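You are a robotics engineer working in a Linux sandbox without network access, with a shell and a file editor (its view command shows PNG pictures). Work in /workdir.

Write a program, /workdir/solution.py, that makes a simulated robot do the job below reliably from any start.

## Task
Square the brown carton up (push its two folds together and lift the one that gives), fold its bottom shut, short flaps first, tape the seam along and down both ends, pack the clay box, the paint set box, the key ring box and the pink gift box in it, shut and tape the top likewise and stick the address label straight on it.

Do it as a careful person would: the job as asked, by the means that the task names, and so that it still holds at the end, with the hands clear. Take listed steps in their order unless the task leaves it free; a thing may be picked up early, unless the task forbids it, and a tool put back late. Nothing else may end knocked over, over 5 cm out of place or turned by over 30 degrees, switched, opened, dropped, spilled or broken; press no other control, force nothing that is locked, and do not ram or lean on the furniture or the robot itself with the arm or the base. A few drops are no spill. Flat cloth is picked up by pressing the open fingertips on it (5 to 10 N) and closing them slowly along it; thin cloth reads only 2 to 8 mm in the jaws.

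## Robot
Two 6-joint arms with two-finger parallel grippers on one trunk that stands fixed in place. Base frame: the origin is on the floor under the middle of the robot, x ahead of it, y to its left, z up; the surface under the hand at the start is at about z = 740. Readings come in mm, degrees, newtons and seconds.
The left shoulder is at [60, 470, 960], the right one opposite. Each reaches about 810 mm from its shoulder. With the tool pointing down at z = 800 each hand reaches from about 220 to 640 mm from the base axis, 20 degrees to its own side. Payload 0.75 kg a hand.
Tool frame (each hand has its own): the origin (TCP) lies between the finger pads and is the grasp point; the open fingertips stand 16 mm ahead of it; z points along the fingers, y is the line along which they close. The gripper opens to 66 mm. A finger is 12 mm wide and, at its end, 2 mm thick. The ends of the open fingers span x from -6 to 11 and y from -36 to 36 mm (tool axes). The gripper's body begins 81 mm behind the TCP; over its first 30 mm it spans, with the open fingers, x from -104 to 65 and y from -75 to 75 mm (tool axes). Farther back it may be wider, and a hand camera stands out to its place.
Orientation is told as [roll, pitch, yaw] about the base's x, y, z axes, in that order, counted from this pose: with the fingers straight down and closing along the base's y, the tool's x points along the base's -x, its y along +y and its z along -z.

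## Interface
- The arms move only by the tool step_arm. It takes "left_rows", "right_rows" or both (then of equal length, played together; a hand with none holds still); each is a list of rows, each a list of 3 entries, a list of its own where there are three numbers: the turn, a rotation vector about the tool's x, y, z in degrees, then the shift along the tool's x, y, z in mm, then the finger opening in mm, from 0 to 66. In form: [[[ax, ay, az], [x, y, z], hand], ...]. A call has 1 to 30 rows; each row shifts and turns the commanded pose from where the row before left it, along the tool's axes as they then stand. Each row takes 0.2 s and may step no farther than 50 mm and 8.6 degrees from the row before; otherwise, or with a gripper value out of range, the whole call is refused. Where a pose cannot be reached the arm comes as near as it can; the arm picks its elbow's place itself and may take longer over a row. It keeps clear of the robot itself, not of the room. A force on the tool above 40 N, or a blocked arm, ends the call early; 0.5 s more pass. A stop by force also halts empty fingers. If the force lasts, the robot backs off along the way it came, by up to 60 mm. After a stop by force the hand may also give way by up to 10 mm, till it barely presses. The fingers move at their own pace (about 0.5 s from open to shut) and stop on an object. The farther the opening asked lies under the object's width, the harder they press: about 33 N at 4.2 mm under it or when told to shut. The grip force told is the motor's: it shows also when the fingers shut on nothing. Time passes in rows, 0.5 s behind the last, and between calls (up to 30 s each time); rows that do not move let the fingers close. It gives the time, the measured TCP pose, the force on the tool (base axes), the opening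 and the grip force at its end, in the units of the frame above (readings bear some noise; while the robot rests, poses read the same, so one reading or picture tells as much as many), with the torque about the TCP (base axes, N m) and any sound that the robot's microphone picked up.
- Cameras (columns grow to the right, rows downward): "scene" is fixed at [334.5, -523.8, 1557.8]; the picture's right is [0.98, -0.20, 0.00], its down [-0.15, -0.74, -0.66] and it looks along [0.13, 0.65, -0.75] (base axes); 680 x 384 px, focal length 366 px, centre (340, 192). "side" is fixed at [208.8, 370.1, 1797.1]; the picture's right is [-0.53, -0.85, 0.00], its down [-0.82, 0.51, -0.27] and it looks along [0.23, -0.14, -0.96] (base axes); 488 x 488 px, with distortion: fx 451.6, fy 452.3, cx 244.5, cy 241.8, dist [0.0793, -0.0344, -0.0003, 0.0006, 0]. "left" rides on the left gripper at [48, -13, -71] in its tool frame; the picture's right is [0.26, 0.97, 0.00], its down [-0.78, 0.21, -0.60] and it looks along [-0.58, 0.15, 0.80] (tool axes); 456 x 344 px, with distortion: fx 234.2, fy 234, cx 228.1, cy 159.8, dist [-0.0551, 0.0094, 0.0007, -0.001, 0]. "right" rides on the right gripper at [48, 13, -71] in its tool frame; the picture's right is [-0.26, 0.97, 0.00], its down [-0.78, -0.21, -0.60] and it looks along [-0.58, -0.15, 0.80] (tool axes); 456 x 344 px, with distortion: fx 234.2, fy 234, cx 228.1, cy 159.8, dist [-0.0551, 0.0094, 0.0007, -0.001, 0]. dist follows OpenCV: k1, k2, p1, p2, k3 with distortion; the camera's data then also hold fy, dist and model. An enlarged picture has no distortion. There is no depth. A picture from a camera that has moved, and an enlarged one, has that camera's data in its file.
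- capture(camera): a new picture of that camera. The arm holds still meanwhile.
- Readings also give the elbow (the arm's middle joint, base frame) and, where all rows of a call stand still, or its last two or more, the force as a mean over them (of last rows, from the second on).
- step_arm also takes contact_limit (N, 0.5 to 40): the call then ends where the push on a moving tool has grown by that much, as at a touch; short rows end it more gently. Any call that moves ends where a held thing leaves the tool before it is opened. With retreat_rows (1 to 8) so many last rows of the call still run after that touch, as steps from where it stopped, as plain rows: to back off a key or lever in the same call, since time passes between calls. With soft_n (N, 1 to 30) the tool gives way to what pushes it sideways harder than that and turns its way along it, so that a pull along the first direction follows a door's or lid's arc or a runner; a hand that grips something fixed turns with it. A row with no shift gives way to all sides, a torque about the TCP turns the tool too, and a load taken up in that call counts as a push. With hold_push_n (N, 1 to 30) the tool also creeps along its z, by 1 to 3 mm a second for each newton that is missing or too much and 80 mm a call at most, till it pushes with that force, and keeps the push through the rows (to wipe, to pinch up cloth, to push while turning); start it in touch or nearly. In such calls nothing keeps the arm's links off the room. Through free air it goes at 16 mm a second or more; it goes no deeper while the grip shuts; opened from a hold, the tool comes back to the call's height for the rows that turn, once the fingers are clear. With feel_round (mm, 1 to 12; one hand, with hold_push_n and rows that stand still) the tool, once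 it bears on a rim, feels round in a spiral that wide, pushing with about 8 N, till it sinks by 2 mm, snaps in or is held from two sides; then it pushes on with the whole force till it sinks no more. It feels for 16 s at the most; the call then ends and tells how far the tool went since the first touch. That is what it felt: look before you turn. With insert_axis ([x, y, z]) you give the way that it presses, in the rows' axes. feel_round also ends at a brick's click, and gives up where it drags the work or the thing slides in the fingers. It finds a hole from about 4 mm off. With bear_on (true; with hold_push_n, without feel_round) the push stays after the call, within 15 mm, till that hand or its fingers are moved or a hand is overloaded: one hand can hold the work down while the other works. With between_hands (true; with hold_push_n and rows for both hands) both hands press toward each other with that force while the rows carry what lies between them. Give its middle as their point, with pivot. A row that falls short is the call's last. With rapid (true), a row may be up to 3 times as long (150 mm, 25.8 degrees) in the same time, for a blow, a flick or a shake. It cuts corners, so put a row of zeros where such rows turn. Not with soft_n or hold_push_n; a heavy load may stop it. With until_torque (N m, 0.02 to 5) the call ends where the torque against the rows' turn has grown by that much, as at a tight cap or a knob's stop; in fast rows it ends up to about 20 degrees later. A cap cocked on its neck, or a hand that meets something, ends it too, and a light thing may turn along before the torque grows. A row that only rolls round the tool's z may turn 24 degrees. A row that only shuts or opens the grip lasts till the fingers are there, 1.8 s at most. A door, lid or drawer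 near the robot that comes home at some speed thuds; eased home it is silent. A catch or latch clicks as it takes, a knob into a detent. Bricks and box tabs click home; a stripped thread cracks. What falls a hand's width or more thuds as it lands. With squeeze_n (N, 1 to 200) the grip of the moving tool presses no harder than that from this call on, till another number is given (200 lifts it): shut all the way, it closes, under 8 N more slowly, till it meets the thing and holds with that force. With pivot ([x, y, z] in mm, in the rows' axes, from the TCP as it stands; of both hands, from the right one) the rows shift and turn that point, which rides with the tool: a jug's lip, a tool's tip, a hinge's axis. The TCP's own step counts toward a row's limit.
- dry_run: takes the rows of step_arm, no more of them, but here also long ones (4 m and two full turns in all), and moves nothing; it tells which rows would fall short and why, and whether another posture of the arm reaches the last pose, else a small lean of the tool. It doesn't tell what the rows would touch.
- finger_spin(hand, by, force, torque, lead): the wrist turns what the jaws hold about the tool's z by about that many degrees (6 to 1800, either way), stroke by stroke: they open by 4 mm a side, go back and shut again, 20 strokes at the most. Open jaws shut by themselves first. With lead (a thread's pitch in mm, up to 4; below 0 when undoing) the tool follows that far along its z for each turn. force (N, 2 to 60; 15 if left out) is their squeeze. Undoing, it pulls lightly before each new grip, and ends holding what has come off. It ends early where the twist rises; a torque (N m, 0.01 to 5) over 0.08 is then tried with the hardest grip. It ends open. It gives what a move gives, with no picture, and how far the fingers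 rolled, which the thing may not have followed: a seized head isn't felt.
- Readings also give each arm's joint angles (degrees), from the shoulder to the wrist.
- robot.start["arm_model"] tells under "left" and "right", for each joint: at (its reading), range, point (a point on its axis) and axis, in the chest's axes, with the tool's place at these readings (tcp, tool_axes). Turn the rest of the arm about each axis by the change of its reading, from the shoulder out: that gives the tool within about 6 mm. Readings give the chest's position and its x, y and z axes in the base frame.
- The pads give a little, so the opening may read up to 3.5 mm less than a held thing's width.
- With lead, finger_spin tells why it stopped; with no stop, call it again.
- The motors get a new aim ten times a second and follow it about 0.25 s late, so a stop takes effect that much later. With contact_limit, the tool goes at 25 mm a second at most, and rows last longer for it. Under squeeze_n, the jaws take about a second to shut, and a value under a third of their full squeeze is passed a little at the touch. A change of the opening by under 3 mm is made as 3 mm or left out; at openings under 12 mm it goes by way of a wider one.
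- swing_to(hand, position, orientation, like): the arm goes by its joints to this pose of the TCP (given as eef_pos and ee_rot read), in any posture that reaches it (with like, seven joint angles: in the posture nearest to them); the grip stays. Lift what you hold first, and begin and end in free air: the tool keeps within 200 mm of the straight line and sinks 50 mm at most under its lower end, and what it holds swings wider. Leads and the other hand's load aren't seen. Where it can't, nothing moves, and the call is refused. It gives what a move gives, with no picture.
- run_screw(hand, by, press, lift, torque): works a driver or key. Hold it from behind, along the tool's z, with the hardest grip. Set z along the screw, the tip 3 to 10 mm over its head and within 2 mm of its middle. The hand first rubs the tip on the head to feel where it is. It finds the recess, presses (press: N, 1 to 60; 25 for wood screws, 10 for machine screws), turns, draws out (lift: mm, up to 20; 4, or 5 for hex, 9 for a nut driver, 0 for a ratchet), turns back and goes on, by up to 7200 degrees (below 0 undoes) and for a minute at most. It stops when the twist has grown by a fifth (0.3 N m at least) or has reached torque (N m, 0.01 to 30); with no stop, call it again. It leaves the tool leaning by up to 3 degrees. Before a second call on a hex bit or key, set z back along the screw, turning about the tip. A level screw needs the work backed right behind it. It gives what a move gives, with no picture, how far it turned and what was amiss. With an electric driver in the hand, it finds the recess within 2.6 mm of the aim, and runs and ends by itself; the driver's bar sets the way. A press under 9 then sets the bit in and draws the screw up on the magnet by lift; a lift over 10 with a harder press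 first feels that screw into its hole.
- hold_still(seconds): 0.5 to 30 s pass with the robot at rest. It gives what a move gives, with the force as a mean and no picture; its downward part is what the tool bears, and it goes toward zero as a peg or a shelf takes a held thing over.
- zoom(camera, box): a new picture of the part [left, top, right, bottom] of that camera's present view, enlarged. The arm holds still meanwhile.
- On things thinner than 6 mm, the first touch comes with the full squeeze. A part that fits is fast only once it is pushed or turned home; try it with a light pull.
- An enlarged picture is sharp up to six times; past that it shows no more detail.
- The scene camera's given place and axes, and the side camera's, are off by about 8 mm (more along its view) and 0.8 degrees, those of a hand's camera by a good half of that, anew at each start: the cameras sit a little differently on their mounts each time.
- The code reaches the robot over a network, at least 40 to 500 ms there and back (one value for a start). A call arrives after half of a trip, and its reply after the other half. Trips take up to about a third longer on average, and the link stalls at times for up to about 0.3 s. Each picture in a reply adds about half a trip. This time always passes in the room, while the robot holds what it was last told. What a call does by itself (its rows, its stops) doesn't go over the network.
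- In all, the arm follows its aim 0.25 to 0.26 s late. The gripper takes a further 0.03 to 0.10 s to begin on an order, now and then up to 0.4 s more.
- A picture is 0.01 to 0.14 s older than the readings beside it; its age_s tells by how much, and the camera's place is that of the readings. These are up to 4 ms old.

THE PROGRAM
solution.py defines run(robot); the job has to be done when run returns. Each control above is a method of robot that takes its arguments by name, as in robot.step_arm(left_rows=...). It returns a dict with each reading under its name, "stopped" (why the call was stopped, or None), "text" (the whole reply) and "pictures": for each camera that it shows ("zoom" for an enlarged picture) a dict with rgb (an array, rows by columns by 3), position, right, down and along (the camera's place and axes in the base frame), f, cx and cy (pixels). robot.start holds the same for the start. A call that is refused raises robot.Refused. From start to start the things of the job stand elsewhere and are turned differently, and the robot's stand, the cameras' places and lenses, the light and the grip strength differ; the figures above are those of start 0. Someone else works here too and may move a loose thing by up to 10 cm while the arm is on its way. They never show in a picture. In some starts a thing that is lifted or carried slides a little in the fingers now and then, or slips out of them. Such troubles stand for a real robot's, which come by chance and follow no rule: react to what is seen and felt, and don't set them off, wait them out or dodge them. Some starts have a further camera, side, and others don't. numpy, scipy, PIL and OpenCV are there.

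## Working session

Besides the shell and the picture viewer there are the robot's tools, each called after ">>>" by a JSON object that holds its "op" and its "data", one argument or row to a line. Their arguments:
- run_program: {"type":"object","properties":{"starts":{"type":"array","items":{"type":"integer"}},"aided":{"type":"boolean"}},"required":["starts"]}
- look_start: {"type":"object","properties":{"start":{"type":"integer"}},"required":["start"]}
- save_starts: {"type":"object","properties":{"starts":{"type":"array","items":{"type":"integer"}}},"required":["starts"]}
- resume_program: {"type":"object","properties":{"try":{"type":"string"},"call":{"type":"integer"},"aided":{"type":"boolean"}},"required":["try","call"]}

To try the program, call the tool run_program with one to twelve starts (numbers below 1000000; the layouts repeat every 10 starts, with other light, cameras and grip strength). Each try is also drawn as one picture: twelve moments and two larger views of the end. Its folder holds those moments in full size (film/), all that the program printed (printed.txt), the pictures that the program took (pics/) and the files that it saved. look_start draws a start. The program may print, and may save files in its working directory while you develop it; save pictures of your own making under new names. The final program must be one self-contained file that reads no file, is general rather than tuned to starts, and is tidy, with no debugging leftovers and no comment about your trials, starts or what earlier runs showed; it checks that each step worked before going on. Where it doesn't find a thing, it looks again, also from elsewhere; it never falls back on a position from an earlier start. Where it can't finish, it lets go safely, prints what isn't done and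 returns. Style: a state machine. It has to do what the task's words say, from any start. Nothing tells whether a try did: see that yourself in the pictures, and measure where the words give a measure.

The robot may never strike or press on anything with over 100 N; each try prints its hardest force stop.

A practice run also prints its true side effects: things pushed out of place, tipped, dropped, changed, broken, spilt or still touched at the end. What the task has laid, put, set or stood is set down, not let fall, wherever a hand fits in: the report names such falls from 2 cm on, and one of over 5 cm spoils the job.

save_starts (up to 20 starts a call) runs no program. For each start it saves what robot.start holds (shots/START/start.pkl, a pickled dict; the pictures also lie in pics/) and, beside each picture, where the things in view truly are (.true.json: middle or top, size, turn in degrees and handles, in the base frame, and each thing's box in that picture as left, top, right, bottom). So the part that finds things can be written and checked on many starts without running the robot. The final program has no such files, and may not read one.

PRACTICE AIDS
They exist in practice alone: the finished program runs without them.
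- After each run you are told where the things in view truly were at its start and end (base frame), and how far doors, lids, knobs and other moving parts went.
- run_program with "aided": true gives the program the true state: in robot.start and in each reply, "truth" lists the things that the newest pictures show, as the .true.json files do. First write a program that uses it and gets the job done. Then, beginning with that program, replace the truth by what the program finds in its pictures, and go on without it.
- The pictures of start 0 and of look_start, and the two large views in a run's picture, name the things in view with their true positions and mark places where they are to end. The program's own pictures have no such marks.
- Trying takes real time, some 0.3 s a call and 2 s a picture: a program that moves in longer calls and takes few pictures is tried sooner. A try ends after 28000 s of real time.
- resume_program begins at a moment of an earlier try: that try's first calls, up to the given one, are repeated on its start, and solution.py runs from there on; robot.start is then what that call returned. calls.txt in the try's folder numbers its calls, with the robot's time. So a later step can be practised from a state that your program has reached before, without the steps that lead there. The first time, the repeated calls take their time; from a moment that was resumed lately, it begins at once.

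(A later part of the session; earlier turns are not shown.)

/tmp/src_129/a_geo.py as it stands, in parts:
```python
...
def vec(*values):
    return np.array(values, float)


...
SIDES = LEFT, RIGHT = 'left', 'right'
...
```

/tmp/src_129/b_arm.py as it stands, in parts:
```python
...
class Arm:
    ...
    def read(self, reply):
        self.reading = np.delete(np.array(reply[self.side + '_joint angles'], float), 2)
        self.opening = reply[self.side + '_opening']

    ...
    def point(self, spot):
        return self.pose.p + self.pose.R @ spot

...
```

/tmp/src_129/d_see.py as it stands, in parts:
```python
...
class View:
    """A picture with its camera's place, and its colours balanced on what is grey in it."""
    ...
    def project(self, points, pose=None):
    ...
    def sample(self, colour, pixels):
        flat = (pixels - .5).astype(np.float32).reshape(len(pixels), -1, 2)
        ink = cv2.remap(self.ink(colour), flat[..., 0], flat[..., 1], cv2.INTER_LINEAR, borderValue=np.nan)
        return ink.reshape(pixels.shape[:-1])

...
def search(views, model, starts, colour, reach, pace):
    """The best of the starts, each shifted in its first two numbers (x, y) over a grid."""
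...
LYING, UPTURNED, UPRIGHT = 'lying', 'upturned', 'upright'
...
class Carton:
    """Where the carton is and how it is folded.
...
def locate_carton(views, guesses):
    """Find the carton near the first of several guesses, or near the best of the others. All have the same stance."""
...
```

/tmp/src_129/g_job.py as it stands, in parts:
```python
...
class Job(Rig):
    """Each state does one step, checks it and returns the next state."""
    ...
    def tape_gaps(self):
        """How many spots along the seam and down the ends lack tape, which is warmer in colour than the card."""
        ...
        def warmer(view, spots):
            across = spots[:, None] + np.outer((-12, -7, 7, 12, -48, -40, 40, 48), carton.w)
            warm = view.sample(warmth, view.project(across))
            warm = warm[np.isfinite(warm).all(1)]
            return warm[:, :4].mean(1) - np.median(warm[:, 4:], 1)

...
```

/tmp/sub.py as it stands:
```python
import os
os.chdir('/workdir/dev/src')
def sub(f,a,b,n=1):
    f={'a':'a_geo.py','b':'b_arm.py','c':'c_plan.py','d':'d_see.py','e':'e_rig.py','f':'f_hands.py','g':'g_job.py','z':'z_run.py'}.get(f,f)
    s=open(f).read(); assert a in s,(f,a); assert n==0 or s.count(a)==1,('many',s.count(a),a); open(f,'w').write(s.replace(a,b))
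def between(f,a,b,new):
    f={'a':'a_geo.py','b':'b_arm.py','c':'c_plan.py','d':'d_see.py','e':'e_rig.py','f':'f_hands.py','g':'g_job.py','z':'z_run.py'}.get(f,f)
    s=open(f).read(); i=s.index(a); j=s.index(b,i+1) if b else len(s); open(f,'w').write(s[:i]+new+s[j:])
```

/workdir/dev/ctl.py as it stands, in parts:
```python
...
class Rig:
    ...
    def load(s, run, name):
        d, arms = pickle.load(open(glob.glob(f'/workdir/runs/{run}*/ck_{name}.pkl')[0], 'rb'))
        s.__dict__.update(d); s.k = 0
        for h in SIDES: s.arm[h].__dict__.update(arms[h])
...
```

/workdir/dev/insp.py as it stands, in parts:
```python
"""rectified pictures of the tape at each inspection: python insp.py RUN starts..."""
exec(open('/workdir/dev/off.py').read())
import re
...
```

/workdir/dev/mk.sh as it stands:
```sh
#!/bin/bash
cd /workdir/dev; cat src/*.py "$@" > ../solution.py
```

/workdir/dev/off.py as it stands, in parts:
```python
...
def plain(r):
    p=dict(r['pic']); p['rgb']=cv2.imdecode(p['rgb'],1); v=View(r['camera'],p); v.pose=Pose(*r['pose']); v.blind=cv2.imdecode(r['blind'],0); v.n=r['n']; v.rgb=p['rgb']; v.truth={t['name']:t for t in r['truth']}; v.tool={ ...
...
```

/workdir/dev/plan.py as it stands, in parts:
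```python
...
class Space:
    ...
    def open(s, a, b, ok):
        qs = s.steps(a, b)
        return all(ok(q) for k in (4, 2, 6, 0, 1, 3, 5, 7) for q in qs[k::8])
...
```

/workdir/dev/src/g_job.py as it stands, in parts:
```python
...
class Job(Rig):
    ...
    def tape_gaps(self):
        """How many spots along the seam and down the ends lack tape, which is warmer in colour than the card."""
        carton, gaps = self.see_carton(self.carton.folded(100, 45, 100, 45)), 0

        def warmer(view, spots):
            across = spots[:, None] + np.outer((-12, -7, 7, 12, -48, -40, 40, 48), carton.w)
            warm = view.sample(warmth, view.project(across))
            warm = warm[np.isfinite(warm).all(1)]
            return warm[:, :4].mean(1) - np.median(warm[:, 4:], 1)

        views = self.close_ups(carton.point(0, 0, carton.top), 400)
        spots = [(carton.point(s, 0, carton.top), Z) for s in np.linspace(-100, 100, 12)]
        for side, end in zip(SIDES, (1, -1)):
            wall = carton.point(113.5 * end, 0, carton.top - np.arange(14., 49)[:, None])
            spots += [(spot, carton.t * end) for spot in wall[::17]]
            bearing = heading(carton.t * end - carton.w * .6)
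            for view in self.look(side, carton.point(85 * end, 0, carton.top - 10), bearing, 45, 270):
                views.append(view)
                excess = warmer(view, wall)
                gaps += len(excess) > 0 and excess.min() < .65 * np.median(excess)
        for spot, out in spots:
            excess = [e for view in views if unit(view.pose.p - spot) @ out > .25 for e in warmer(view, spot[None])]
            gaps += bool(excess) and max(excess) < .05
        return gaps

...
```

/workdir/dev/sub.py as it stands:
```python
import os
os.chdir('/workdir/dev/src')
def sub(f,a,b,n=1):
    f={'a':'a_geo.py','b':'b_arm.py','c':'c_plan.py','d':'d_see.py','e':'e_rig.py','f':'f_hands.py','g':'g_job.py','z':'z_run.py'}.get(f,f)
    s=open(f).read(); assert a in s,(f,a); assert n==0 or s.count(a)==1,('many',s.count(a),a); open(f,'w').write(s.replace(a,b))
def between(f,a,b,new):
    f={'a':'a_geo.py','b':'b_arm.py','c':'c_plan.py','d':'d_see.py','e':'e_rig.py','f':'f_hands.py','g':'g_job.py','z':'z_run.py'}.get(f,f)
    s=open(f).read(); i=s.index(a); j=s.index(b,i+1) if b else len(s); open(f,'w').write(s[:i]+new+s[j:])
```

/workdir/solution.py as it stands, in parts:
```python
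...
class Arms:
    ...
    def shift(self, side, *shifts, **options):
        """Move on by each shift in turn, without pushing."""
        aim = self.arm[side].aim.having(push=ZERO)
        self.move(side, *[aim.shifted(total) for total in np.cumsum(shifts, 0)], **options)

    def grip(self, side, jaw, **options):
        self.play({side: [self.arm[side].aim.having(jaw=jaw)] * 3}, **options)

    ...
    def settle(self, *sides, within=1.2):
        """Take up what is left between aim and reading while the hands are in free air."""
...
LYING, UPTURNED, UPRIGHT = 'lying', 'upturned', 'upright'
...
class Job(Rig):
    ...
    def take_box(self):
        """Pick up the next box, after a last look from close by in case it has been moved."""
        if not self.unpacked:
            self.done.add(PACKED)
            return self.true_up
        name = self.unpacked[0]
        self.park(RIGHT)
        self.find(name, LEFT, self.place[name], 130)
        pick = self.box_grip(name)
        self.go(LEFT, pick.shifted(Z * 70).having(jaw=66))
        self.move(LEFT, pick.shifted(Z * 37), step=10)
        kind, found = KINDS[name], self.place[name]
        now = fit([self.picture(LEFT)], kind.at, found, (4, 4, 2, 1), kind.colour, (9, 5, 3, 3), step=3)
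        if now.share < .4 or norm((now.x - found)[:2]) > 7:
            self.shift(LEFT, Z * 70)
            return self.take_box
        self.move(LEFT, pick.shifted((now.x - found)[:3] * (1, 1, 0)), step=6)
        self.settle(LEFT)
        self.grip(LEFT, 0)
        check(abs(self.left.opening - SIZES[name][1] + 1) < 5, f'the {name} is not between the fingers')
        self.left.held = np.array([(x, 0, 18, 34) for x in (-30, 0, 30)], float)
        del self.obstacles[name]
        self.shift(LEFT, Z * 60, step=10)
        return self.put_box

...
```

```bash
cd /workdir; python3 - <<'E'
exec(open('/workdir/dev/sub.py').read())
sub('g',"""                excess = warmer(view, wall)
                gaps += len(excess) > 0 and excess.min() < .65 * np.median(excess)
""","""                for strip in (wall, carton.point(np.arange(0, 107, 2.)[:, None] * end, 0, carton.top)):
                    excess = warmer(view, strip)
                    gaps += len(excess) > 0 and excess.min() < .65 * np.median(excess)
""")
E
cat > /tmp/seam3.py <<'E'
exec(open('/workdir/dev/off.py').read())
data=pickle.load(open('/tmp/seamdata.pkl','rb')); same=0
for name,stance,x,g,V,C in data:
    if g>5: continue
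    c=Carton(stance,*x); V=[plain(r) for r in V]; C=[plain(r) for r in C]
    class J:
        carton=c
        see_carton=lambda s,*a:c
        close_ups=lambda s,*a:list(C)
        look=lambda s,side,*a:[V[SIDES.index(side)]]
    n=Job.tape_gaps(J())
    if n or g: print(name,stance,'was',g,'now',n)
    else: same+=1
print(same,'whole, and passed')
f='/workdir/runs/130_start4397/pics/325_left.png'
p=json.load(open(f[:-3]+'json')); p['rgb']=cv2.imread(f)[...,::-1].copy(); v=View('left',p)
c=Carton(UPTURNED,420,-35,141,*data[-3][2][3:4],90,90,90,90)
r=locate_carton([v],[c]); c=Carton(UPTURNED,*r.x); print(r.x,r.share)
S=np.arange(84,118,2.); P=c.point(S[:,None,None],vec(-12,-7,7,12,-48,-40,40,48)[None,:,None],c.top)
w=v.sample(warmth,v.project(P)); print(dict(zip(S.astype(int).tolist(),np.round(w[:,:4].mean(1)-np.median(w[:,4:],1),2).astype(float).round(2).tolist())))
E
python3 -W ignore /tmp/seam3.py
sed -n '496,510p;523,535p' runs/130_start948/calls.txt | tr '\n' ';'; echo; for d in runs/124_start{88,98,108,118}; do echo $d; awk '/note key ring box/{n++} /STATE take_box/{t++} t==3&&/ l e/{print}' $d/log.txt | head -7 | cut -c1-90; done
```

```text
111_start64 upturned was 1 now 2
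116_start87 upturned was 2 now 3
116_start88 upturned was 2 now 3
121_start91 upright was 0 now 1
127_start97 upturned was 1 now 2
128_start92 upturned was 1 now 2
132 whole, and passed
[418.97 -32.78 137.72  87.08  90.    90.38  90.    84.64] 0.7828947368421053
{84: 0.2, 86: 0.2, 88: 0.19, 90: 0.15, 92: 0.12, 94: 0.1, 96: 0.08, 98: 0.04, 100: 0.01, 102: -0.0, 104: -0.01, 106: 0.01, 108: 0.0, 110: 0.01, 112: 0.07, 114: 0.16, 116: 0.2}
496 1036.4 s capture;497 1038.7 s step_arm;498 1039.7 s step_arm;499 1040.6 s step_arm;500 1041.6 s step_arm;501 1042.6 s step_arm;502 1044.0 s step_arm;503 1045.6 s step_arm;504 1046.8 s step_arm;505 1048.6 s step_arm;506 1049.5 s swing_to;507 1051.9 s step_arm;508 1052.9 s swing_to;509 1053.9 s step_arm;510 1056.3 s step_arm;523 1071.1 s capture;524 1073.4 s step_arm;525 1074.4 s step_arm;526 1075.4 s step_arm;527 1076.4 s step_arm;528 1077.4 s step_arm;529 1078.8 s step_arm;530 1080.4 s step_arm;531 1081.6 s step_arm;532 1083.4 s step_arm;533 1084.4 s swing_to;534 1086.8 s step_arm;535 1087.8 s swing_to;
runs/124_start88
353   L1860 l e[-0.1  0.1 -2.3] o60.0 F[2 0 4] q[131  24]
355   L1866 l e[-0.3 -1.6  0.7] o60.0 F[-1  0 13] q[131  17]
356   L1867 l e[ 0.6 -0.9  0. ] o59.8 F[-11  -1  14] q[131  17]
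357   L1868 l e[1.8 0.8 0.4] o43.0 F[-7  0  9] q[131  17]
358   L1872 l e[-0.8  1.5 -2.6] o43.0 F[-1  1 -7] q[130  29]
360   L1882 l e[ 2.8  2.  -0.7] o43.0 F[ 2 -4  3] q[77 53]
361   L1884 l e[3.5 0.1 0.4] o43.0 F[ 2 -2  3] q[78 49]
runs/124_start98
415   L1860 l e[ 0.6 -0.7 -1.4] o60.0 F[2 1 4] q[131  24]
417   L1866 l e[-1.4  0.2 -0.6] o59.8 F[-2 -1  6] q[131  18]
418   L1867 l e[-0.7 -0.1 -0.4] o60.0 F[-4  0 12] q[131  18]
419   L1868 l e[-0.1 -2.  -0.2] o42.9 F[-2  0  7] q[131  17]
420   L1872 l e[-0.8 -0.9 -0.9] o42.9 F[ 0  1 -7] q[130  29]
422   L1882 l e[ 2.3 -1.   3.3] o42.9 F[ 2 -3  3] q[75 54]
423   L1884 l e[ 3.2 -0.4  3.4] o42.9 F[ 1 -2  4] q[77 50]
runs/124_start108
373   L1860 l e[ 0.3 -1.7 -2.5] o60.0 F[3 0 4] q[131  24]
375   L1866 l e[-1.4 -0.9  1.2] o60.1 F[-10   1  18] q[131  18]
376   L1867 l e[ 0.6 -0.8  1.1] o60.0 F[-11   0  24] q[131  17]
377   L1867 l e[ 2.4 -0.5  1. ] o59.9 F[-8 -2 21] q[131  17]
378   L1867 l e[ 2.  -0.5  0.9] o59.8 F[-7 -1 22] q[131  17]
379   L1868 l e[3.1 4.2 1.4] o43.1 F[-3  2 18] q[131  17]
380   L1872 l e[-0.8  0.9 -4.6] o43.1 F[-1  0 -8] q[130  29]
runs/124_start118
341   L1860 l e[ 1.5 -2.6 -0.7] o60.0 F[ 3 -1  4] q[131  24]
343   L1866 l e[ 1.4 -1.6  0.3] o60.0 F[ 1  0 10] q[131  17]
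344   L1867 l e[ 2.1 -1.6  0.4] o60.0 F[ 0 -1 13] q[131  17]
345   L1867 l e[ 1.5 -1.6 -0. ] o60.0 F[ 4  0 14] q[131  17]
346   L1867 l e[ 1.5 -1.4 -0. ] o60.0 F[ 3 -2 13] q[131  17]
347   L1868 l e[ 1.6  1.9 -0. ] o42.9 F[ 0 -1 12] q[131  17]
348   L1872 l e[-4.4  3.4 -3.5] o42.9 F[-1  0 -8] q[131  29]
```

```bash
cd /workdir; python3 - <<'E'
import glob,re,collections,numpy as np
out=collections.defaultdict(list)
for d in sorted(glob.glob('runs/12[3-8]_start*')):
    try: L=open(d+'/log.txt').read().split('\n')
    except: continue
    st=None; box=None; rows=[]
    for l in L:
        m=re.search(r'STATE (\w+)',l)
        if m:
            if st=='take_box' and rows and box:
                r=max(rows,key=lambda r:r[0]); out[(box,int(d.split('start')[1])%10)].append(r)
            st=m.group(1); rows=[]; box=None
        if st=='take_box':
            m=re.search(r'note (\w+)',l)
            if m: box=m.group(1)
            m=re.search(r' l e\[(.*?)\] o(\S+) F\[(.*?)\] q\[(.*?)\]',l)
            if m: rows.append((int(m.group(3).split()[2]),float(m.group(1).split()[2]),*map(int,m.group(4).split())))
for box in ('clay','paint','key','pink'):
    print(box,' | '.join(f"{k}: {[r[0] for r in out[box,k]]} q{out[box,k][0][2]}" for k in range(10) if out[box,k]))
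E
grep -n "SIZES = " -A2 dev/src/*.py; grep -n "LIMITS\|RANGE" dev/src/b_arm.py | head -5; grep -n "note key" runs/124_start108/log.txt | tail -1; grep -n "table_error" dev/src/*.py; grep -h "table_error" runs/124_start{88,98,108,118}/log.txt; python3 - <<'E'
import pickle
s=pickle.load(open('/workdir/runs/124_start108/start.pkl','rb'))
print([(j['range']) for j in s['arm_model']['left']['joints']] if 'joints' in s['arm_model']['left'] else s['arm_model']['left'])
E
```

```text
clay 0: [4, 5, 7] q101 | 1: [5, 6, 4] q115 | 2: [3, 4, 5, 4] q110 | 3: [6, 4, 4, 4] q108 | 4: [4, 5, 4] q138 | 5: [4, 4, 4, 6] q113 | 6: [4, 4, 4, 4] q114 | 7: [5, 4, 4] q125 | 8: [5, 4, 5, 4, 7] q126 | 9: [8, 3] q138
paint 0: [7, 4, 6] q102 | 1: [5, 7, 6] q121 | 2: [6, 8, 5, 6] q115 | 3: [10, 8, 4, 4, 4] q119 | 4: [4, 9, 6] q120 | 5: [6, 5, 4, 7] q118 | 6: [8, 4, 6, 4] q121 | 7: [5, 6, 12] q117 | 8: [18, 8, 7, 7, 11] q131 | 9: [4, 4] q121
key 0: [4, 5, 9] q96 | 1: [7, 13, 5] q120 | 2: [5, 5, 6, 10] q115 | 3: [11, 4, 4, 4] q124 | 4: [4, 5, 4] q103 | 5: [10, 13, 13, 13] q117 | 6: [14, 13, 10, 5] q123 | 7: [4, 11, 10] q102 | 8: [24, 14, 14, 12, 10] q131 | 9: [4, 10] q95
pink 0: [5, 6, 5] q88 | 1: [4, 4, 6] q117 | 2: [3, 5, 4, 5, 6] q109 | 3: [5, 7, 5, 3] q126 | 4: [4, 5, 4] q88 | 5: [4, 4, 5, 4] q114 | 6: [4, 4, 4, 4, 4] q120 | 7: [4, 4, 4, 4] q85 | 8: [5, 4, 4, 4, 5] q127 | 9: [4, 4] q86
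dev/src/d_see.py:341:SIZES = {CLAY: (100, 50, 32), PAINT: (105, 40, 28), KEYS: (62, 44, 24), GIFT: (50, 50, 36), LABEL: (114, 76, .5)}
dev/src/d_see.py-342-KINDS = {name: Kind(box(SIZES[name]), colour, TABLE + 9, range(0, 180, 12))
dev/src/d_see.py-343-         for name, colour in ((PAINT, blue), (KEYS, green), (GIFT, pink))}
324:371    note key ring box [402.6 454.7  -1.  749.7] [402.0, 451.0, 761.0] 179.0
dev/src/g_job.py:32:        self.table_error = np.zeros(2)  # how much too high each hand takes the table to be
dev/src/g_job.py:190:        self.table_error = self.chisel_edges()[:, 2] - TABLE - (1.9, .5)
dev/src/g_job.py:191:        lifts = self.table_error + (0, (-.4, -1.6, .8)[self.tries % 3])
dev/src/g_job.py:215:            lifts = self.table_error + (0, first / 20)
dev/src/g_job.py:219:        self.move_both(*opening_path(flat, goal, aside, np.arange(max(first, 20) + 2, 102, 2.5), self.table_error))
90    table_error [-2.2 -2.5]
114    table_error [-2.3 -0.5]
137    table_error [-2.5 -0.1]
158    table_error [-2.2 -0. ]
92    table_error [-1.6 -1.7]
114    table_error [-1.4 -1.3]
88    table_error [-2.  -0.6]
{'at': [1.3, -12.51, 0.0, 113.26, -0.06, 80.0, 1.39], 'range': [[-175.0, 175.0], [-104.0, 70.0], [0.0, 0.0], [2.0, 178.0], [-175.0, 175.0], [-105.0, 126.0], [-175.0, 175.0]], 'point': [[60.0, 470.0, -48.0], [60.0, 470.0, 0.0], [60.0, 470.0, 0.0], [53.1, 470.2, 305.8], [249.6, 465.7, 268.5], [347.8, 463.5, 249.8], [346.4, 463.6, 145.1]], 'axis': [[0.0, 0.0, -1.0], [0.0227, 0.9997, 0.0], [0.0, 0.0, 0.0], [0.0227, 0.9997, 0.0], [-0.9822, 0.0223, 0.1865], [0.0228, 0.9997, 0.001], [0.013, -0.0013, 0.9999]], 'slides': [False, False, False, False, False, False, False], 'tcp': [345.3, 463.7, 50.1], 'tool_axes': [[-0.9999, -0.0022, 0.0122], [-0.0022, 1.0, 0.0013],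 [-0.0122, 0.0013, -0.9999]]}
```

```bash
cd /workdir; sed -n '/def pressing/,/^$/p;/def shift(/,/^$/p;/def grip(/,/^$/p' dev/src/*.py; grep -n "pressing(" dev/src/*.py; sed -n '70,120p' dev/wrap2.py; cat /tmp/x_block.py
```

```text
    def pressing(self, way):
        """The force with which the hand presses in a level direction, told by how far the first joint gives."""
        lever = MIRROR[self.side] * np.cross(self.point(self.spot) - SHOULDER[self.side], way)[2] / 1000
        return self.aim.push @ way - (self.q - self.posture)[0] / SOFTNESS[0] / lever

    def shift(self, side, *shifts, **options):
        """Move on by each shift in turn, without pushing."""
        aim = self.arm[side].aim.having(push=ZERO)
        self.move(side, *[aim.shifted(total) for total in np.cumsum(shifts, 0)], **options)

    def grip(self, side, jaw, **options):
        self.play({side: [self.arm[side].aim.having(jaw=jaw)] * 3}, **options)

dev/src/b_arm.py:69:    def pressing(self, way):
dev/src/g_job.py:484:                lacking = WALL_PUSH - self.right.pressing(inward)
        if 'packed' in d: job.unpacked = [b for b in BOXES if b not in d['packed']]
        job.state = getattr(job, {'pack': 'take_box'}.get(state, state)); return job
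    job = Job(robot); pickle.dump(dict(robot.start), open('start.pkl', 'wb')); _D['start'] = os.path.abspath('start.pkl')
    return job
class _Halt(Exception): pass
def _hook(name):
    f = getattr(Job, name)
    def g(s):
        _D['state'] = name; log('STATE', name, 't', _D['t'], 'tries', s.tries)
        if _D['n']: _save(s, name)
        if name == STOP or (name, s.carton and s.carton.stance) == STOP or _D.get('fails', 0) > MAXFAIL: raise _Halt
        try: return f(s)
        except Exception as e:
            log('FAILED', name, repr(e), traceback.format_exc().split('\n')[-8:] if not isinstance(e, Trouble) else ''); _D['fails'] = _D.get('fails', 0)+1
            raise
    g.__name__ = name; setattr(Job, name, g)
import re
for _n in STATES: _hook(_n)
MAXFAIL = 3
def run(robot):
    job = _begin(robot); _D['fails'] = 0
    try: job.run()
    except _Halt: pass
    except Exception as e: print('CRASH', repr(e)[:200]); log(traceback.format_exc())
    try:
        for cam in job.fixed: job.picture(cam); log('END', _truth('box', 'label', 'gun'))
        if job.carton: job.close_ups(job.carton.block.centre, 520)
    except Exception as e: log(repr(e))
    print('ended in', _D['state'])
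STOP = None
def _true_grasp(s):
    t = _D['truth'].get('red tape gun')
    if not t or 'DRY' in os.environ: return None
    hand = s.right.pose; v = hand.R.T@(vec(*t['centre'])-vec(*t['handles'][0]))
    sl = math.degrees(math.atan2(v[0], v[2])); give = math.degrees(math.atan2(-v[1], math.hypot(v[0], v[2])))-10.25
    G = Grasp(sl, 0, 0, give).gun.R; nip = G.T@(NIP-(hand.R.T@(vec(*t['centre'])-hand.p)-G@vec(48.5, 17, 0)))
    return vec(sl, nip[0], nip[2], give, nip[1])
_see_grasp = Job.see_grasp
def _dev_see_grasp(s, *a, **k):
    _see_grasp(s, *a, **k); s.picture(RIGHT); t = _true_grasp(s); log('   grasp', np.array(s.grasp), 'true', t, 'o', s.right.opening, 'grip', s.reply['right_grip_force'])
    if TRUE_GRASP and t is not None: s.hold_gun(Grasp(*t[:3]))
Job.see_grasp = _dev_see_grasp
TRUE_GRASP = TRUE_ROLLER = False
_roll = Job.roll
def _dev_roll(s, *a, **k):
    _roll(s, *a, **k); c = s.carton; r = s.right.point(s.right.spot)-c.centre
    rip = 'RIP'*s.heard('rip'); tr = ''; reply = s.reply
    if TRUE_ROLLER and 'DRY' not in os.environ and (norm(s.right.aim.push) > 3 or len(a) > 2):
        s.picture('scene'); t = _true_grasp(s); G = Grasp(*t[:4]); p = s.right.point(G.point(ROLLER)+G.gun.R@(-Y*t[4]))-c.centre
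        T = _D['truth']; a_, b_ = (vec(*T['brown carton %s wall' % k]['centre'])-c.centre for k in ('left', 'right'))
        seam = np.interp(p@c.t, (b_@c.t, a_@c.t), (b_@c.w, a_@c.w)); seen = {t['name'] for t in _D['seen']}
MAXFAIL=5
STOP='fetch_label'
_pb=Job.put_box
def put_box(s):
    c=s.carton; sign=1 if int(re.findall(r'\d+',os.getcwd()+'0')[-1][:-1] or 0)%2 else -1
    if s.unpacked[0]==CLAY: s.carton=Carton(c.stance,*(c.numbers[:2]+c.t[:2]*(14.5*sign)),*c.numbers[2:])
    try: return _pb(s)
    finally: s.carton=c
Job.put_box=put_box
```

```bash
cd /workdir; python3 - <<'E'
exec(open('/workdir/dev/sub.py').read())
sub('g',"""(1, 1, 0)), step=6)
        self.settle(LEFT)
        self.grip(LEFT, 0)
""","""(1, 1, 0)), step=6)
        if self.reply['left_force'][2] > 9:  # the fingertips have met the board
            self.shift(LEFT, Z * 3)
        else:
            self.settle(LEFT)
        self.grip(LEFT, 0)
""")
E
cat > /tmp/x_pack.py <<'E'
MAXFAIL=5
STOP=('true_up',UPRIGHT)
E
cd dev; diff -r /tmp/src_129 src; ./mk.sh wrap.py wrap2.py /tmp/x_pack.py; python3 -c "import ast;ast.parse(open('/workdir/solution.py').read())"
```

```text
diff -r /tmp/src_129/g_job.py src/g_job.py
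579,580c579,581
<                 excess = warmer(view, wall)
<                 gaps += len(excess) > 0 and excess.min() < .65 * np.median(excess)
---
>                 for strip in (wall, carton.point(np.arange(0, 107, 2.)[:, None] * end, 0, carton.top)):
>                     excess = warmer(view, strip)
>                     gaps += len(excess) > 0 and excess.min() < .65 * np.median(excess)
662c663,666
<         self.settle(LEFT)
---
>         if self.reply['left_force'][2] > 9:  # the fingertips have met the board
>             self.shift(LEFT, Z * 3)
>         else:
>             self.settle(LEFT)
```

>>> {"op": "run_program", "data": {
  "starts": [948,108,88,4397,95,96],
  "aided": true
}}

```text
start 948: the program ran to its end; ended at 808 s after 392 calls; force stops 0; side effects: none; picture: runs/131_start948/film.png
truly, at the start (base frame, mm): brown carton middle [380.0, 100.0, 742.0], turned -90.0 degrees; clay box middle [383.0, 292.0, 765.0], turned 176.0 degrees; brown carton inside top [335.0, 100.0, 818.0], turned -90.0 degrees; paint set box middle [392.0, 372.0, 763.0], turned 169.0 degrees; key ring box middle [402.0, 451.0, 761.0], turned 179.0 degrees; pink gift box middle [412.0, 531.0, 767.0], turned 166.0 degrees; address label middle [419.0, -250.0, 815.0], turned -90.0 degrees; brown carton back bottom flap middle [291.0, -50.0, 751.0], turned to 0.0 degrees (shut 90.0, open 0.0); brown carton front bottom flap middle [291.0, 100.0, 742.0], turned to 0.0 degrees (shut 90.0, open 0.0); brown carton left bottom flap middle [295.0, 135.0, 748.0], turned to 0.0 degrees (shut 90.0, open 0.0); brown carton back wall middle [380.0, -50.0, 751.0], turned to 178.0 degrees (shut 90.0, open 0.0); brown carton left wall middle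 [380.0, 135.0, 748.0], turned to 2.0 degrees (shut 90.0, open 0.0); order ware board middle [402.0, 411.0, 744.0], turned 173.0 degrees; brown carton back top flap middle [469.0, -50.0, 751.0], turned to 0.0 degrees (shut 90.0, open 0.0); brown carton front top flap middle [469.0, 100.0, 742.0], turned to 0.0 degrees (shut 90.0, open 0.0); brown carton left top flap middle [465.0, 135.0, 748.0], turned to 0.0 degrees (shut 90.0, open 0.0)
truly, at the end (base frame, mm): brown carton middle [323.0, -30.0, 792.0], turned 137.0 degrees; clay box middle [401.0, 54.0, 774.0], turned 135.0 degrees; brown carton inside top [375.0, 27.0, 748.0], turned 137.0 degrees; paint set box middle [354.0, 3.0, 772.0], turned 137.0 degrees; key ring box middle [355.0, 4.0, 798.0], turned 138.0 degrees; pink gift box middle [394.0, 52.0, 808.0], turned 138.0 degrees; address label middle [419.0, -250.0, 815.0], turned -90.0 degrees; brown carton right top flap middle [290.0, 104.0, 877.0], turned to -0.0 degrees (shut 90.0, open 0.0); brown carton back top flap middle [444.0, 112.0, 863.0], turned to -58.4 degrees (shut 90.0, open 0.0); red tape gun middle [411.0, -411.0, 769.0], turned 1.0 degrees; brown carton front top flap middle [300.0, -55.0, 861.0], turned to -61.2 degrees (shut 90.0, open 0.0); brown carton right wall middle [290.0, 105.0, 792.0], turned to 87.4 degrees (shut 90.0, open 0.0); brown carton left top flap middle [455.0, -47.0, 877.0], turned to 0.0 degrees (shut 90.0, open 0.0); label feeder middle [445.0, -250.0, 777.0], turned -90.0 degrees; brown carton back wall middle [422.0, 88.0, 792.0], turned to 92.6 degrees (shut 90.0, open 0.0); brown carton right bottom flap middle [318.0, 80.0, 752.0], turned to 100.2 degrees (shut 90.0, open 0.0)
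truly, parts that move: brown carton back bottom flap turns from 90 (shut) to 0 (open) degrees: 0 at the start, -1.3 to 91 on the way, 90.6 at the end; brown carton front bottom flap turns from 90 (shut) to 0 (open) degrees: 0 at the start, -1.5 to 91 on the way, 90.6 at the end; brown carton left bottom flap turns from 90 (shut) to 0 (open) degrees: 0 at the start, -0.3 to 172 on the way, 96.9 at the end; brown carton back wall turns from 90 (shut) to 0 (open) degrees: 178 at the start, 73 to 178 on the way, 92.6 at the end; brown carton left wall turns from 90 (shut) to 0 (open) degrees: 2 at the start, 2 to 107 on the way, 87.4 at the end; brown carton back top flap turns from 90 (shut) to 0 (open) degrees: 0 at the start, -113.9 to 1.2 on the way, -58.4 at the end; brown carton front top flap turns from 90 (shut) to 0 (open) degrees: 0 at the start, -119.3 to 3.4 on the way, -61.2 at the end; brown carton left top flap turns from 90 (shut) to 0 (open) degrees: 0 at the start, 0 to 0 on the way, 0 at the end
ended in true_up

start 108: the program ran to its end; ended at 834 s after 443 calls; force stops 0; side effects: none; picture: runs/131_start108/film.png
truly, at the start (base frame, mm): brown carton middle [380.0, 100.0, 742.0], turned -90.0 degrees; clay box middle [382.0, 293.0, 765.0], turned 176.0 degrees; brown carton inside top [335.0, 100.0, 818.0], turned -90.0 degrees; paint set box middle [392.0, 372.0, 763.0], turned 169.0 degrees; key ring box middle [402.0, 451.0, 761.0], turned 179.0 degrees; pink gift box middle [412.0, 531.0, 767.0], turned 166.0 degrees; address label middle [419.0, -250.0, 815.0], turned -90.0 degrees; brown carton front bottom flap middle [291.0, 100.0, 742.0], turned to 0.0 degrees (shut 90.0, open 0.0); brown carton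 left bottom flap middle [295.0, 135.0, 748.0], turned to 0.0 degrees (shut 90.0, open 0.0); brown carton back bottom flap middle [291.0, -50.0, 751.0], turned to 0.0 degrees (shut 90.0, open 0.0); brown carton left wall middle [380.0, 135.0, 748.0], turned to 2.0 degrees (shut 90.0, open 0.0); brown carton back wall middle [380.0, -50.0, 751.0], turned to 178.0 degrees (shut 90.0, open 0.0); brown carton right bottom flap middle [295.0, -85.0, 744.0], turned to -0.0 degrees (shut 90.0, open 0.0); order ware board middle [402.0, 411.0, 744.0], turned 173.0 degrees; brown carton front top flap middle [469.0, 100.0, 742.0], turned to 0.0 degrees (shut 90.0, open 0.0); brown carton left top flap middle [465.0, 135.0, 748.0], turned to 0.0 degrees (shut 90.0, open 0.0)
truly, at the end (base frame, mm): brown carton middle [327.0, -28.0, 792.0], turned 138.0 degrees; clay box middle [407.0, 54.0, 763.0], turned 137.0 degrees; brown carton inside top [379.0, 28.0, 748.0], turned 138.0 degrees; paint set box middle [356.0, 5.0, 761.0], turned 136.0 degrees; key ring box middle [359.0, 10.0, 787.0], turned 139.0 degrees; pink gift box middle [394.0, 55.0, 797.0], turned 139.0 degrees; address label middle [419.0, -250.0, 815.0], turned -90.0 degrees; brown carton right top flap middle [294.0, 106.0, 877.0], turned to -0.0 degrees (shut 90.0, open 0.0); brown carton back top flap middle [448.0, 114.0, 863.0], turned to -58.3 degrees (shut 90.0, open 0.0); red tape gun middle [407.0, -408.0, 769.0], turned -1.0 degrees; brown carton front top flap middle [305.0, -53.0, 862.0], turned to -60.7 degrees (shut 90.0, open 0.0); brown carton right wall middle [294.0, 106.0, 792.0], turned to 87.4 degrees (shut 90.0, open 0.0); label feeder middle [445.0, -250.0, 777.0], turned -90.0 degrees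; brown carton left top flap middle [459.0, -44.0, 877.0], turned to 0.0 degrees (shut 90.0, open 0.0); brown carton back wall middle [426.0, 90.0, 792.0], turned to 92.6 degrees (shut 90.0, open 0.0); brown carton right bottom flap middle [323.0, 81.0, 746.0], turned to 90.1 degrees (shut 90.0, open 0.0)
truly, parts that move: brown carton front bottom flap turns from 90 (shut) to 0 (open) degrees: 0 at the start, -1.5 to 90.9 on the way, 90.4 at the end; brown carton left bottom flap turns from 90 (shut) to 0 (open) degrees: 0 at the start, -0.6 to 172 on the way, 92.1 at the end; brown carton back bottom flap turns from 90 (shut) to 0 (open) degrees: 0 at the start, -3.1 to 90.9 on the way, 90.4 at the end; brown carton left wall turns from 90 (shut) to 0 (open) degrees: 2 at the start, 2 to 105.1 on the way, 87.4 at the end; brown carton back wall turns from 90 (shut) to 0 (open) degrees: 178 at the start, 74.9 to 178 on the way, 92.6 at the end; brown carton right bottom flap turns from 90 (shut) to 0 (open) degrees: -0 at the start, -0.1 to 172 on the way, 90.1 at the end; brown carton front top flap turns from 90 (shut) to 0 (open) degrees: 0 at the start, -119.9 to 2.4 on the way, -60.7 at the end; brown carton left top flap turns from 90 (shut) to 0 (open) degrees: 0 at the start, 0 to 0 on the way, 0 at the end
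put_box: stopped in row 1 (left hand): the held thing left the tool; the commanded pose is now the measured one
ended in true_up

start 88: the program ran to its end; ended at 370 s after 228 calls; force stops 0; side effects: order board was pushed out of place; picture: runs/131_start88/film.png
truly, at the start (base frame, mm): brown carton middle [380.0, 100.0, 742.0], turned -90.0 degrees; clay box middle [383.0, 292.0, 765.0], turned 176.0 degrees; brown carton inside top [335.0, 100.0, 818.0], turned -90.0 degrees; paint set box middle [392.0, 372.0, 763.0], turned 169.0 degrees; key ring box middle [402.0, 451.0, 761.0], turned 179.0 degrees; pink gift box middle [412.0, 531.0, 767.0], turned 166.0 degrees; address label middle [419.0, -250.0, 815.0], turned -90.0 degrees; order ware board middle [402.0, 411.0, 744.0], turned 173.0 degrees; brown carton back bottom flap middle [291.0, -50.0, 751.0], turned to 0.0 degrees (shut 90.0, open 0.0); brown carton back wall middle [380.0, -50.0, 751.0], turned to 178.0 degrees (shut 90.0, open 0.0); brown carton front bottom flap middle [291.0, 100.0, 742.0], turned to 0.0 degrees (shut 90.0, open 0.0); brown carton left bottom flap middle [295.0, 135.0, 748.0], turned to 0.0 degrees (shut 90.0, open 0.0); brown carton left wall middle [380.0, 135.0, 748.0], turned to 2.0 degrees (shut 90.0, open 0.0); brown carton back top flap middle [469.0, -50.0, 751.0], turned to 0.0 degrees (shut 90.0, open 0.0); brown carton front top flap middle [469.0, 100.0, 742.0], turned to 0.0 degrees (shut 90.0, open 0.0); brown carton left top flap middle [465.0, 135.0, 748.0], turned to 0.0 degrees (shut 90.0, open 0.0)
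truly, at the end (base frame, mm): brown carton middle [420.0, 194.0, 742.0], turned -98.0 degrees; clay box middle [389.0, 356.0, 765.0], turned 176.0 degrees; brown carton inside top [376.0, 200.0, 818.0], turned -98.0 degrees; paint set box middle [399.0, 435.0, 763.0], turned 169.0 degrees; key ring box middle [408.0, 515.0, 761.0], turned 180.0 degrees; pink gift box middle [417.0, 594.0, 767.0], turned 167.0 degrees; address label middle [419.0, -250.0, 815.0], turned -90.0 degrees; brown carton back wall middle [405.0, 84.0, 846.0], turned to 137.9 degrees (shut 90.0, open 0.0); brown carton back top flap middle [493.0, 72.0, 846.0], turned to 0.0 degrees (shut 90.0, open 0.0); brown carton back bottom flap middle [317.0, 95.0, 846.0], turned to 0.0 degrees (shut 90.0, open 0.0); brown carton left wall middle [427.0, 249.0, 795.0], turned to 42.1 degrees (shut 90.0, open 0.0); brown carton left top flap middle [511.0, 238.0, 795.0], turned to 0.0 degrees (shut 90.0, open 0.0); brown carton left bottom flap middle [343.0, 260.0, 795.0], turned to 0.7 degrees (shut 90.0, open 0.0); label feeder middle [445.0, -250.0, 777.0], turned -90.0 degrees; brown carton right wall middle [398.0, 28.0, 793.0], turned to 42.1 degrees (shut 90.0, open 0.0); brown carton right top flap middle [482.0, 17.0, 793.0], turned to -0.0 degrees (shut 90.0, open 0.0)
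truly, parts that move: brown carton back bottom flap turns from 90 (shut) to 0 (open) degrees: 0 at the start, 0 to 0 on the way, 0 at the end; brown carton back wall turns from 90 (shut) to 0 (open) degrees: 178 at the start, 81.9 to 178 on the way, 137.9 at the end; brown carton front bottom flap turns from 90 (shut) to 0 (open) degrees: 0 at the start, 0 to 0.6 on the way, 0.6 at the end; brown carton left bottom flap turns from 90 (shut) to 0 (open) degrees: 0 at the start, 0 to 0.7 on the way, 0.7 at the end; brown carton left wall turns from 90 (shut) to 0 (open) degrees: 2 at the start, 2 to 98.2 on the way, 42.1 at the end; brown carton back top flap turns from 90 (shut) to 0 (open) degrees: 0 at the start, 0 to 0 on the way, 0 at the end; brown carton front top flap turns from 90 (shut) to 0 (open) degrees: 0 at the start, 0 to 0.1 on the way, 0.1 at the end; brown carton left top flap turns from 90 (shut) to 0 (open) degrees: 0 at the start, 0 to 0 on the way, 0 at the end
slide: the carton is not to be seen
slide: the carton is not to be seen
slide: the carton is not to be seen
slide: the carton is not to be seen
slide: the carton is not to be seen
slide: the carton is not to be seen
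ended in recover

start 4397: the program ran to its end; ended at 813 s after 399 calls; force stops 0; side effects: none; picture: runs/131_start4397/film.png
truly, at the start (base frame, mm): brown carton middle [449.0, 88.0, 742.0], turned -80.0 degrees; clay box middle [425.0, 521.0, 765.0], turned 32.0 degrees; brown carton inside top [405.0, 80.0, 818.0], turned -80.0 degrees; paint set box middle [463.0, 451.0, 763.0], turned 25.0 degrees; key ring box middle [501.0, 380.0, 761.0], turned 35.0 degrees; pink gift box middle [540.0, 310.0, 767.0], turned 22.0 degrees; address label middle [440.0, -252.0, 815.0], turned -91.0 degrees; brown carton front bottom flap middle [362.0, 72.0, 742.0], turned to 0.0 degrees (shut 90.0, open 0.0); brown carton back bottom flap middle [388.0, -75.0, 751.0], turned to 0.0 degrees (shut 90.0, open 0.0); brown carton left bottom flap middle [359.0, 107.0, 748.0], turned to 0.0 degrees (shut 90.0, open 0.0); order ware board middle [478.0, 413.0, 744.0], turned 29.0 degrees; brown carton back wall middle [475.0, -60.0, 751.0], turned to 178.0 degrees (shut 90.0, open 0.0); brown carton left wall middle [443.0, 122.0, 748.0], turned to 2.0 degrees (shut 90.0, open 0.0); brown carton left top flap middle [527.0, 137.0, 748.0], turned to 0.0 degrees (shut 90.0, open 0.0); brown carton front top flap middle [537.0, 103.0, 742.0], turned to 0.0 degrees (shut 90.0, open 0.0); brown carton back top flap middle [563.0, -44.0, 751.0], turned to 0.0 degrees (shut 90.0, open 0.0)
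truly, at the end (base frame, mm): brown carton middle [328.0, -27.0, 792.0], turned 140.0 degrees; clay box middle [400.0, 60.0, 763.0], turned -40.0 degrees; paint set box middle [357.0, 7.0, 761.0], turned -39.0 degrees; key ring box middle [357.0, 15.0, 787.0], turned 139.0 degrees; pink gift box middle [390.0, 57.0, 797.0], turned 52.0 degrees; address label middle [440.0, -252.0, 815.0], turned -91.0 degrees; brown carton right top flap middle [289.0, 105.0, 877.0], turned to -0.0 degrees (shut 90.0, open 0.0); brown carton back top flap middle [442.0, 119.0, 863.0], turned to -58.7 degrees (shut 90.0, open 0.0); red tape gun middle [474.0, -421.0, 769.0], turned -3.0 degrees; brown carton front top flap middle [306.0, -53.0, 862.0], turned to -60.0 degrees (shut 90.0, open 0.0); brown carton right wall middle [289.0, 106.0, 792.0], turned to 87.4 degrees (shut 90.0, open 0.0); brown carton left top flap middle [460.0, -38.0, 877.0], turned to 0.0 degrees (shut 90.0, open 0.0); label feeder middle [466.0, -253.0, 777.0], turned -91.0 degrees; brown carton back wall middle [421.0, 95.0, 792.0], turned to 92.6 degrees (shut 90.0, open 0.0); brown carton right bottom flap middle [319.0, 82.0, 746.0], turned to 90.1 degrees (shut 90.0, open 0.0); brown carton back bottom flap middle [397.0, 65.0, 742.0], turned to 90.3 degrees (shut 90.0, open 0.0)
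truly, parts that move: brown carton front bottom flap turns from 90 (shut) to 0 (open) degrees: 0 at the start, -0.3 to 90.7 on the way, 90.4 at the end; brown carton back bottom flap turns from 90 (shut) to 0 (open) degrees: 0 at the start, -4.3 to 90.8 on the way, 90.3 at the end; brown carton left bottom flap turns from 90 (shut) to 0 (open) degrees: 0 at the start, -0.5 to 172 on the way, 90.9 at the end; brown carton back wall turns from 90 (shut) to 0 (open) degrees: 178 at the start, 72.6 to 178 on the way, 92.6 at the end; brown carton left wall turns from 90 (shut) to 0 (open) degrees: 2 at the start, 2 to 107.4 on the way, 87.4 at the end; brown carton left top flap turns from 90 (shut) to 0 (open) degrees: 0 at the start, 0 to 0 on the way, 0 at the end; brown carton front top flap turns from 90 (shut) to 0 (open) degrees: 0 at the start, -117.9 to 3.4 on the way, -60 at the end; brown carton back top flap turns from 90 (shut) to 0 (open) degrees: 0 at the start, -115.1 to 1.3 on the way, -58.7 at the end
ended in true_up

start 95: the program ran to its end; ended at 800 s after 429 calls; force stops 0; side effects: none; picture: runs/131_start95/film.png
truly, at the start (base frame, mm): brown carton middle [480.0, 100.0, 742.0], turned -90.0 degrees; clay box middle [462.0, 573.0, 765.0], turned 0.0 degrees; brown carton inside top [435.0, 100.0, 818.0], turned -90.0 degrees; paint set box middle [458.0, 494.0, 763.0], turned -7.0 degrees; key ring box middle [454.0, 414.0, 761.0], turned 3.0 degrees; pink gift box middle [451.0, 334.0, 767.0], turned -10.0 degrees; address label middle [519.0, -250.0, 815.0], turned -90.0 degrees; brown carton back bottom flap middle [391.0, -50.0, 751.0], turned to 0.0 degrees (shut 90.0, open 0.0); brown carton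 front bottom flap middle [391.0, 100.0, 742.0], turned to 0.0 degrees (shut 90.0, open 0.0); brown carton back wall middle [480.0, -50.0, 751.0], turned to 178.0 degrees (shut 90.0, open 0.0); brown carton left bottom flap middle [395.0, 135.0, 748.0], turned to 0.0 degrees (shut 90.0, open 0.0); order ware board middle [451.0, 454.0, 744.0], turned -3.0 degrees; brown carton left wall middle [480.0, 135.0, 748.0], turned to 2.0 degrees (shut 90.0, open 0.0); brown carton back top flap middle [569.0, -50.0, 751.0], turned to 0.0 degrees (shut 90.0, open 0.0); brown carton front top flap middle [569.0, 100.0, 742.0], turned to 0.0 degrees (shut 90.0, open 0.0); brown carton left top flap middle [565.0, 135.0, 748.0], turned to 0.0 degrees (shut 90.0, open 0.0)
truly, at the end (base frame, mm): brown carton middle [356.0, -30.0, 792.0], turned 139.0 degrees; clay box middle [425.0, 58.0, 763.0], turned -41.0 degrees; brown carton inside top [407.0, 28.0, 748.0], turned 139.0 degrees; paint set box middle [387.0, 4.0, 761.0], turned -40.0 degrees; key ring box middle [386.0, 8.0, 787.0], turned -40.0 degrees; pink gift box middle [422.0, 53.0, 797.0], turned -40.0 degrees; address label middle [519.0, -250.0, 815.0], turned -90.0 degrees; brown carton right top flap middle [320.0, 104.0, 877.0], turned to 0.0 degrees (shut 90.0, open 0.0); brown carton back top flap middle [473.0, 114.0, 865.0], turned to -55.7 degrees (shut 90.0, open 0.0); brown carton front top flap middle [334.0, -55.0, 862.0], turned to -60.4 degrees (shut 90.0, open 0.0); red tape gun middle [499.0, -407.0, 769.0], turned -2.0 degrees; brown carton right wall middle [320.0, 104.0, 792.0], turned to 87.4 degrees (shut 90.0, open 0.0); brown carton left top flap middle [488.0, -44.0, 877.0], turned to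 0.0 degrees (shut 90.0, open 0.0); brown carton back wall middle [452.0, 90.0, 792.0], turned to 92.6 degrees (shut 90.0, open 0.0); label feeder middle [545.0, -250.0, 777.0], turned -90.0 degrees; brown carton right bottom flap middle [350.0, 80.0, 746.0], turned to 90.0 degrees (shut 90.0, open 0.0)
truly, parts that move: brown carton back bottom flap turns from 90 (shut) to 0 (open) degrees: 0 at the start, -2.3 to 90.7 on the way, 90.3 at the end; brown carton front bottom flap turns from 90 (shut) to 0 (open) degrees: 0 at the start, -4.2 to 90.7 on the way, 90.3 at the end; brown carton back wall turns from 90 (shut) to 0 (open) degrees: 178 at the start, 69.7 to 178 on the way, 92.6 at the end; brown carton left bottom flap turns from 90 (shut) to 0 (open) degrees: 0 at the start, -0.8 to 172 on the way, 90.8 at the end; brown carton left wall turns from 90 (shut) to 0 (open) degrees: 2 at the start, 2 to 110.3 on the way, 87.4 at the end; brown carton back top flap turns from 90 (shut) to 0 (open) degrees: 0 at the start, -110.5 to 0.3 on the way, -55.7 at the end; brown carton front top flap turns from 90 (shut) to 0 (open) degrees: 0 at the start, -119.2 to 2.5 on the way, -60.4 at the end; brown carton left top flap turns from 90 (shut) to 0 (open) degrees: 0 at the start, 0 to 0 on the way, 0 at the end
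put_box: stopped in row 1 (left hand): the held thing left the tool; the commanded pose is now the measured one
ended in true_up

start 96: the program ran to its end; ended at 714 s after 391 calls; force stops 0; side effects: none; picture: runs/131_start96/film.png
truly, at the start (base frame, mm): brown carton middle [430.0, 100.0, 742.0], turned -90.0 degrees; clay box middle [434.0, 284.0, 765.0], turned 179.0 degrees; brown carton inside top [385.0, 100.0, 818.0], turned -90.0 degrees; paint set box middle [439.0, 364.0, 763.0], turned 172.0 degrees; key ring box middle [445.0, 444.0, 761.0], turned -178.0 degrees; pink gift box middle [451.0, 524.0, 767.0], turned 169.0 degrees; address label middle [469.0, -250.0, 815.0], turned -90.0 degrees; brown carton back bottom flap middle [341.0, -50.0, 751.0], turned to 0.0 degrees (shut 90.0, open 0.0); brown carton front bottom flap middle [341.0, 100.0, 742.0], turned to 0.0 degrees (shut 90.0, open 0.0); brown carton left bottom flap middle [345.0, 135.0, 748.0], turned to 0.0 degrees (shut 90.0, open 0.0); brown carton back wall middle [430.0, -50.0, 751.0], turned to 178.0 degrees (shut 90.0, open 0.0); brown carton left wall middle [430.0, 135.0, 748.0], turned to 2.0 degrees (shut 90.0, open 0.0); order ware board middle [447.0, 404.0, 744.0], turned 176.0 degrees; brown carton back top flap middle [519.0, -50.0, 751.0], turned to 0.0 degrees (shut 90.0, open 0.0); brown carton front top flap middle [519.0, 100.0, 742.0], turned to 0.0 degrees (shut 90.0, open 0.0); brown carton left top flap middle [515.0, 135.0, 748.0], turned to 0.0 degrees (shut 90.0, open 0.0)
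truly, at the end (base frame, mm): brown carton middle [339.0, -37.0, 792.0], turned 142.0 degrees; clay box middle [409.0, 50.0, 763.0], turned 141.0 degrees; brown carton inside top [386.0, 24.0, 748.0], turned 142.0 degrees; paint set box middle [368.0, -2.0, 761.0], turned 143.0 degrees; key ring box middle [369.0, 6.0, 787.0], turned 143.0 degrees; pink gift box middle [400.0, 46.0, 797.0], turned 142.0 degrees; address label middle [469.0, -250.0, 815.0], turned -90.0 degrees; brown carton right top flap middle [295.0, 94.0, 877.0], turned to -0.0 degrees (shut 90.0, open 0.0); brown carton back top flap middle [447.0, 114.0, 864.0], turned to -56.6 degrees (shut 90.0, open 0.0); red tape gun middle [456.0, -410.0, 769.0], turned -1.0 degrees; brown carton front top flap middle [319.0, -63.0, 863.0], turned to -58.6 degrees (shut 90.0, open 0.0); brown carton right wall middle [295.0, 94.0, 792.0], turned to 87.4 degrees (shut 90.0, open 0.0); brown carton left top flap middle [472.0, -42.0, 877.0], turned to 0.0 degrees (shut 90.0, open 0.0); brown carton back wall middle [428.0, 89.0, 792.0], turned to 92.6 degrees (shut 90.0, open 0.0); label feeder middle [495.0, -250.0, 777.0], turned -90.0 degrees; brown carton right bottom flap middle [326.0, 72.0, 746.0], turned to 90.0 degrees (shut 90.0, open 0.0)
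truly, parts that move: brown carton back bottom flap turns from 90 (shut) to 0 (open) degrees: 0 at the start, -1.2 to 90.7 on the way, 90.3 at the end; brown carton front bottom flap turns from 90 (shut) to 0 (open) degrees: 0 at the start, 0 to 90.7 on the way, 90.3 at the end; brown carton left bottom flap turns from 90 (shut) to 0 (open) degrees: 0 at the start, 0 to 172 on the way, 90 at the end; brown carton back wall turns from 90 (shut) to 0 (open) degrees: 178 at the start, 72.8 to 178 on the way, 92.6 at the end; brown carton left wall turns from 90 (shut) to 0 (open) degrees: 2 at the start, 2 to 107.2 on the way, 87.4 at the end; brown carton back top flap turns from 90 (shut) to 0 (open) degrees: 0 at the start, -112.1 to 1.7 on the way, -56.6 at the end; brown carton front top flap turns from 90 (shut) to 0 (open) degrees: 0 at the start, -116 to 3.2 on the way, -58.6 at the end; brown carton left top flap turns from 90 (shut) to 0 (open) degrees: 0 at the start, 0 to 0 on the way, 0 at the end
ended in true_up
```

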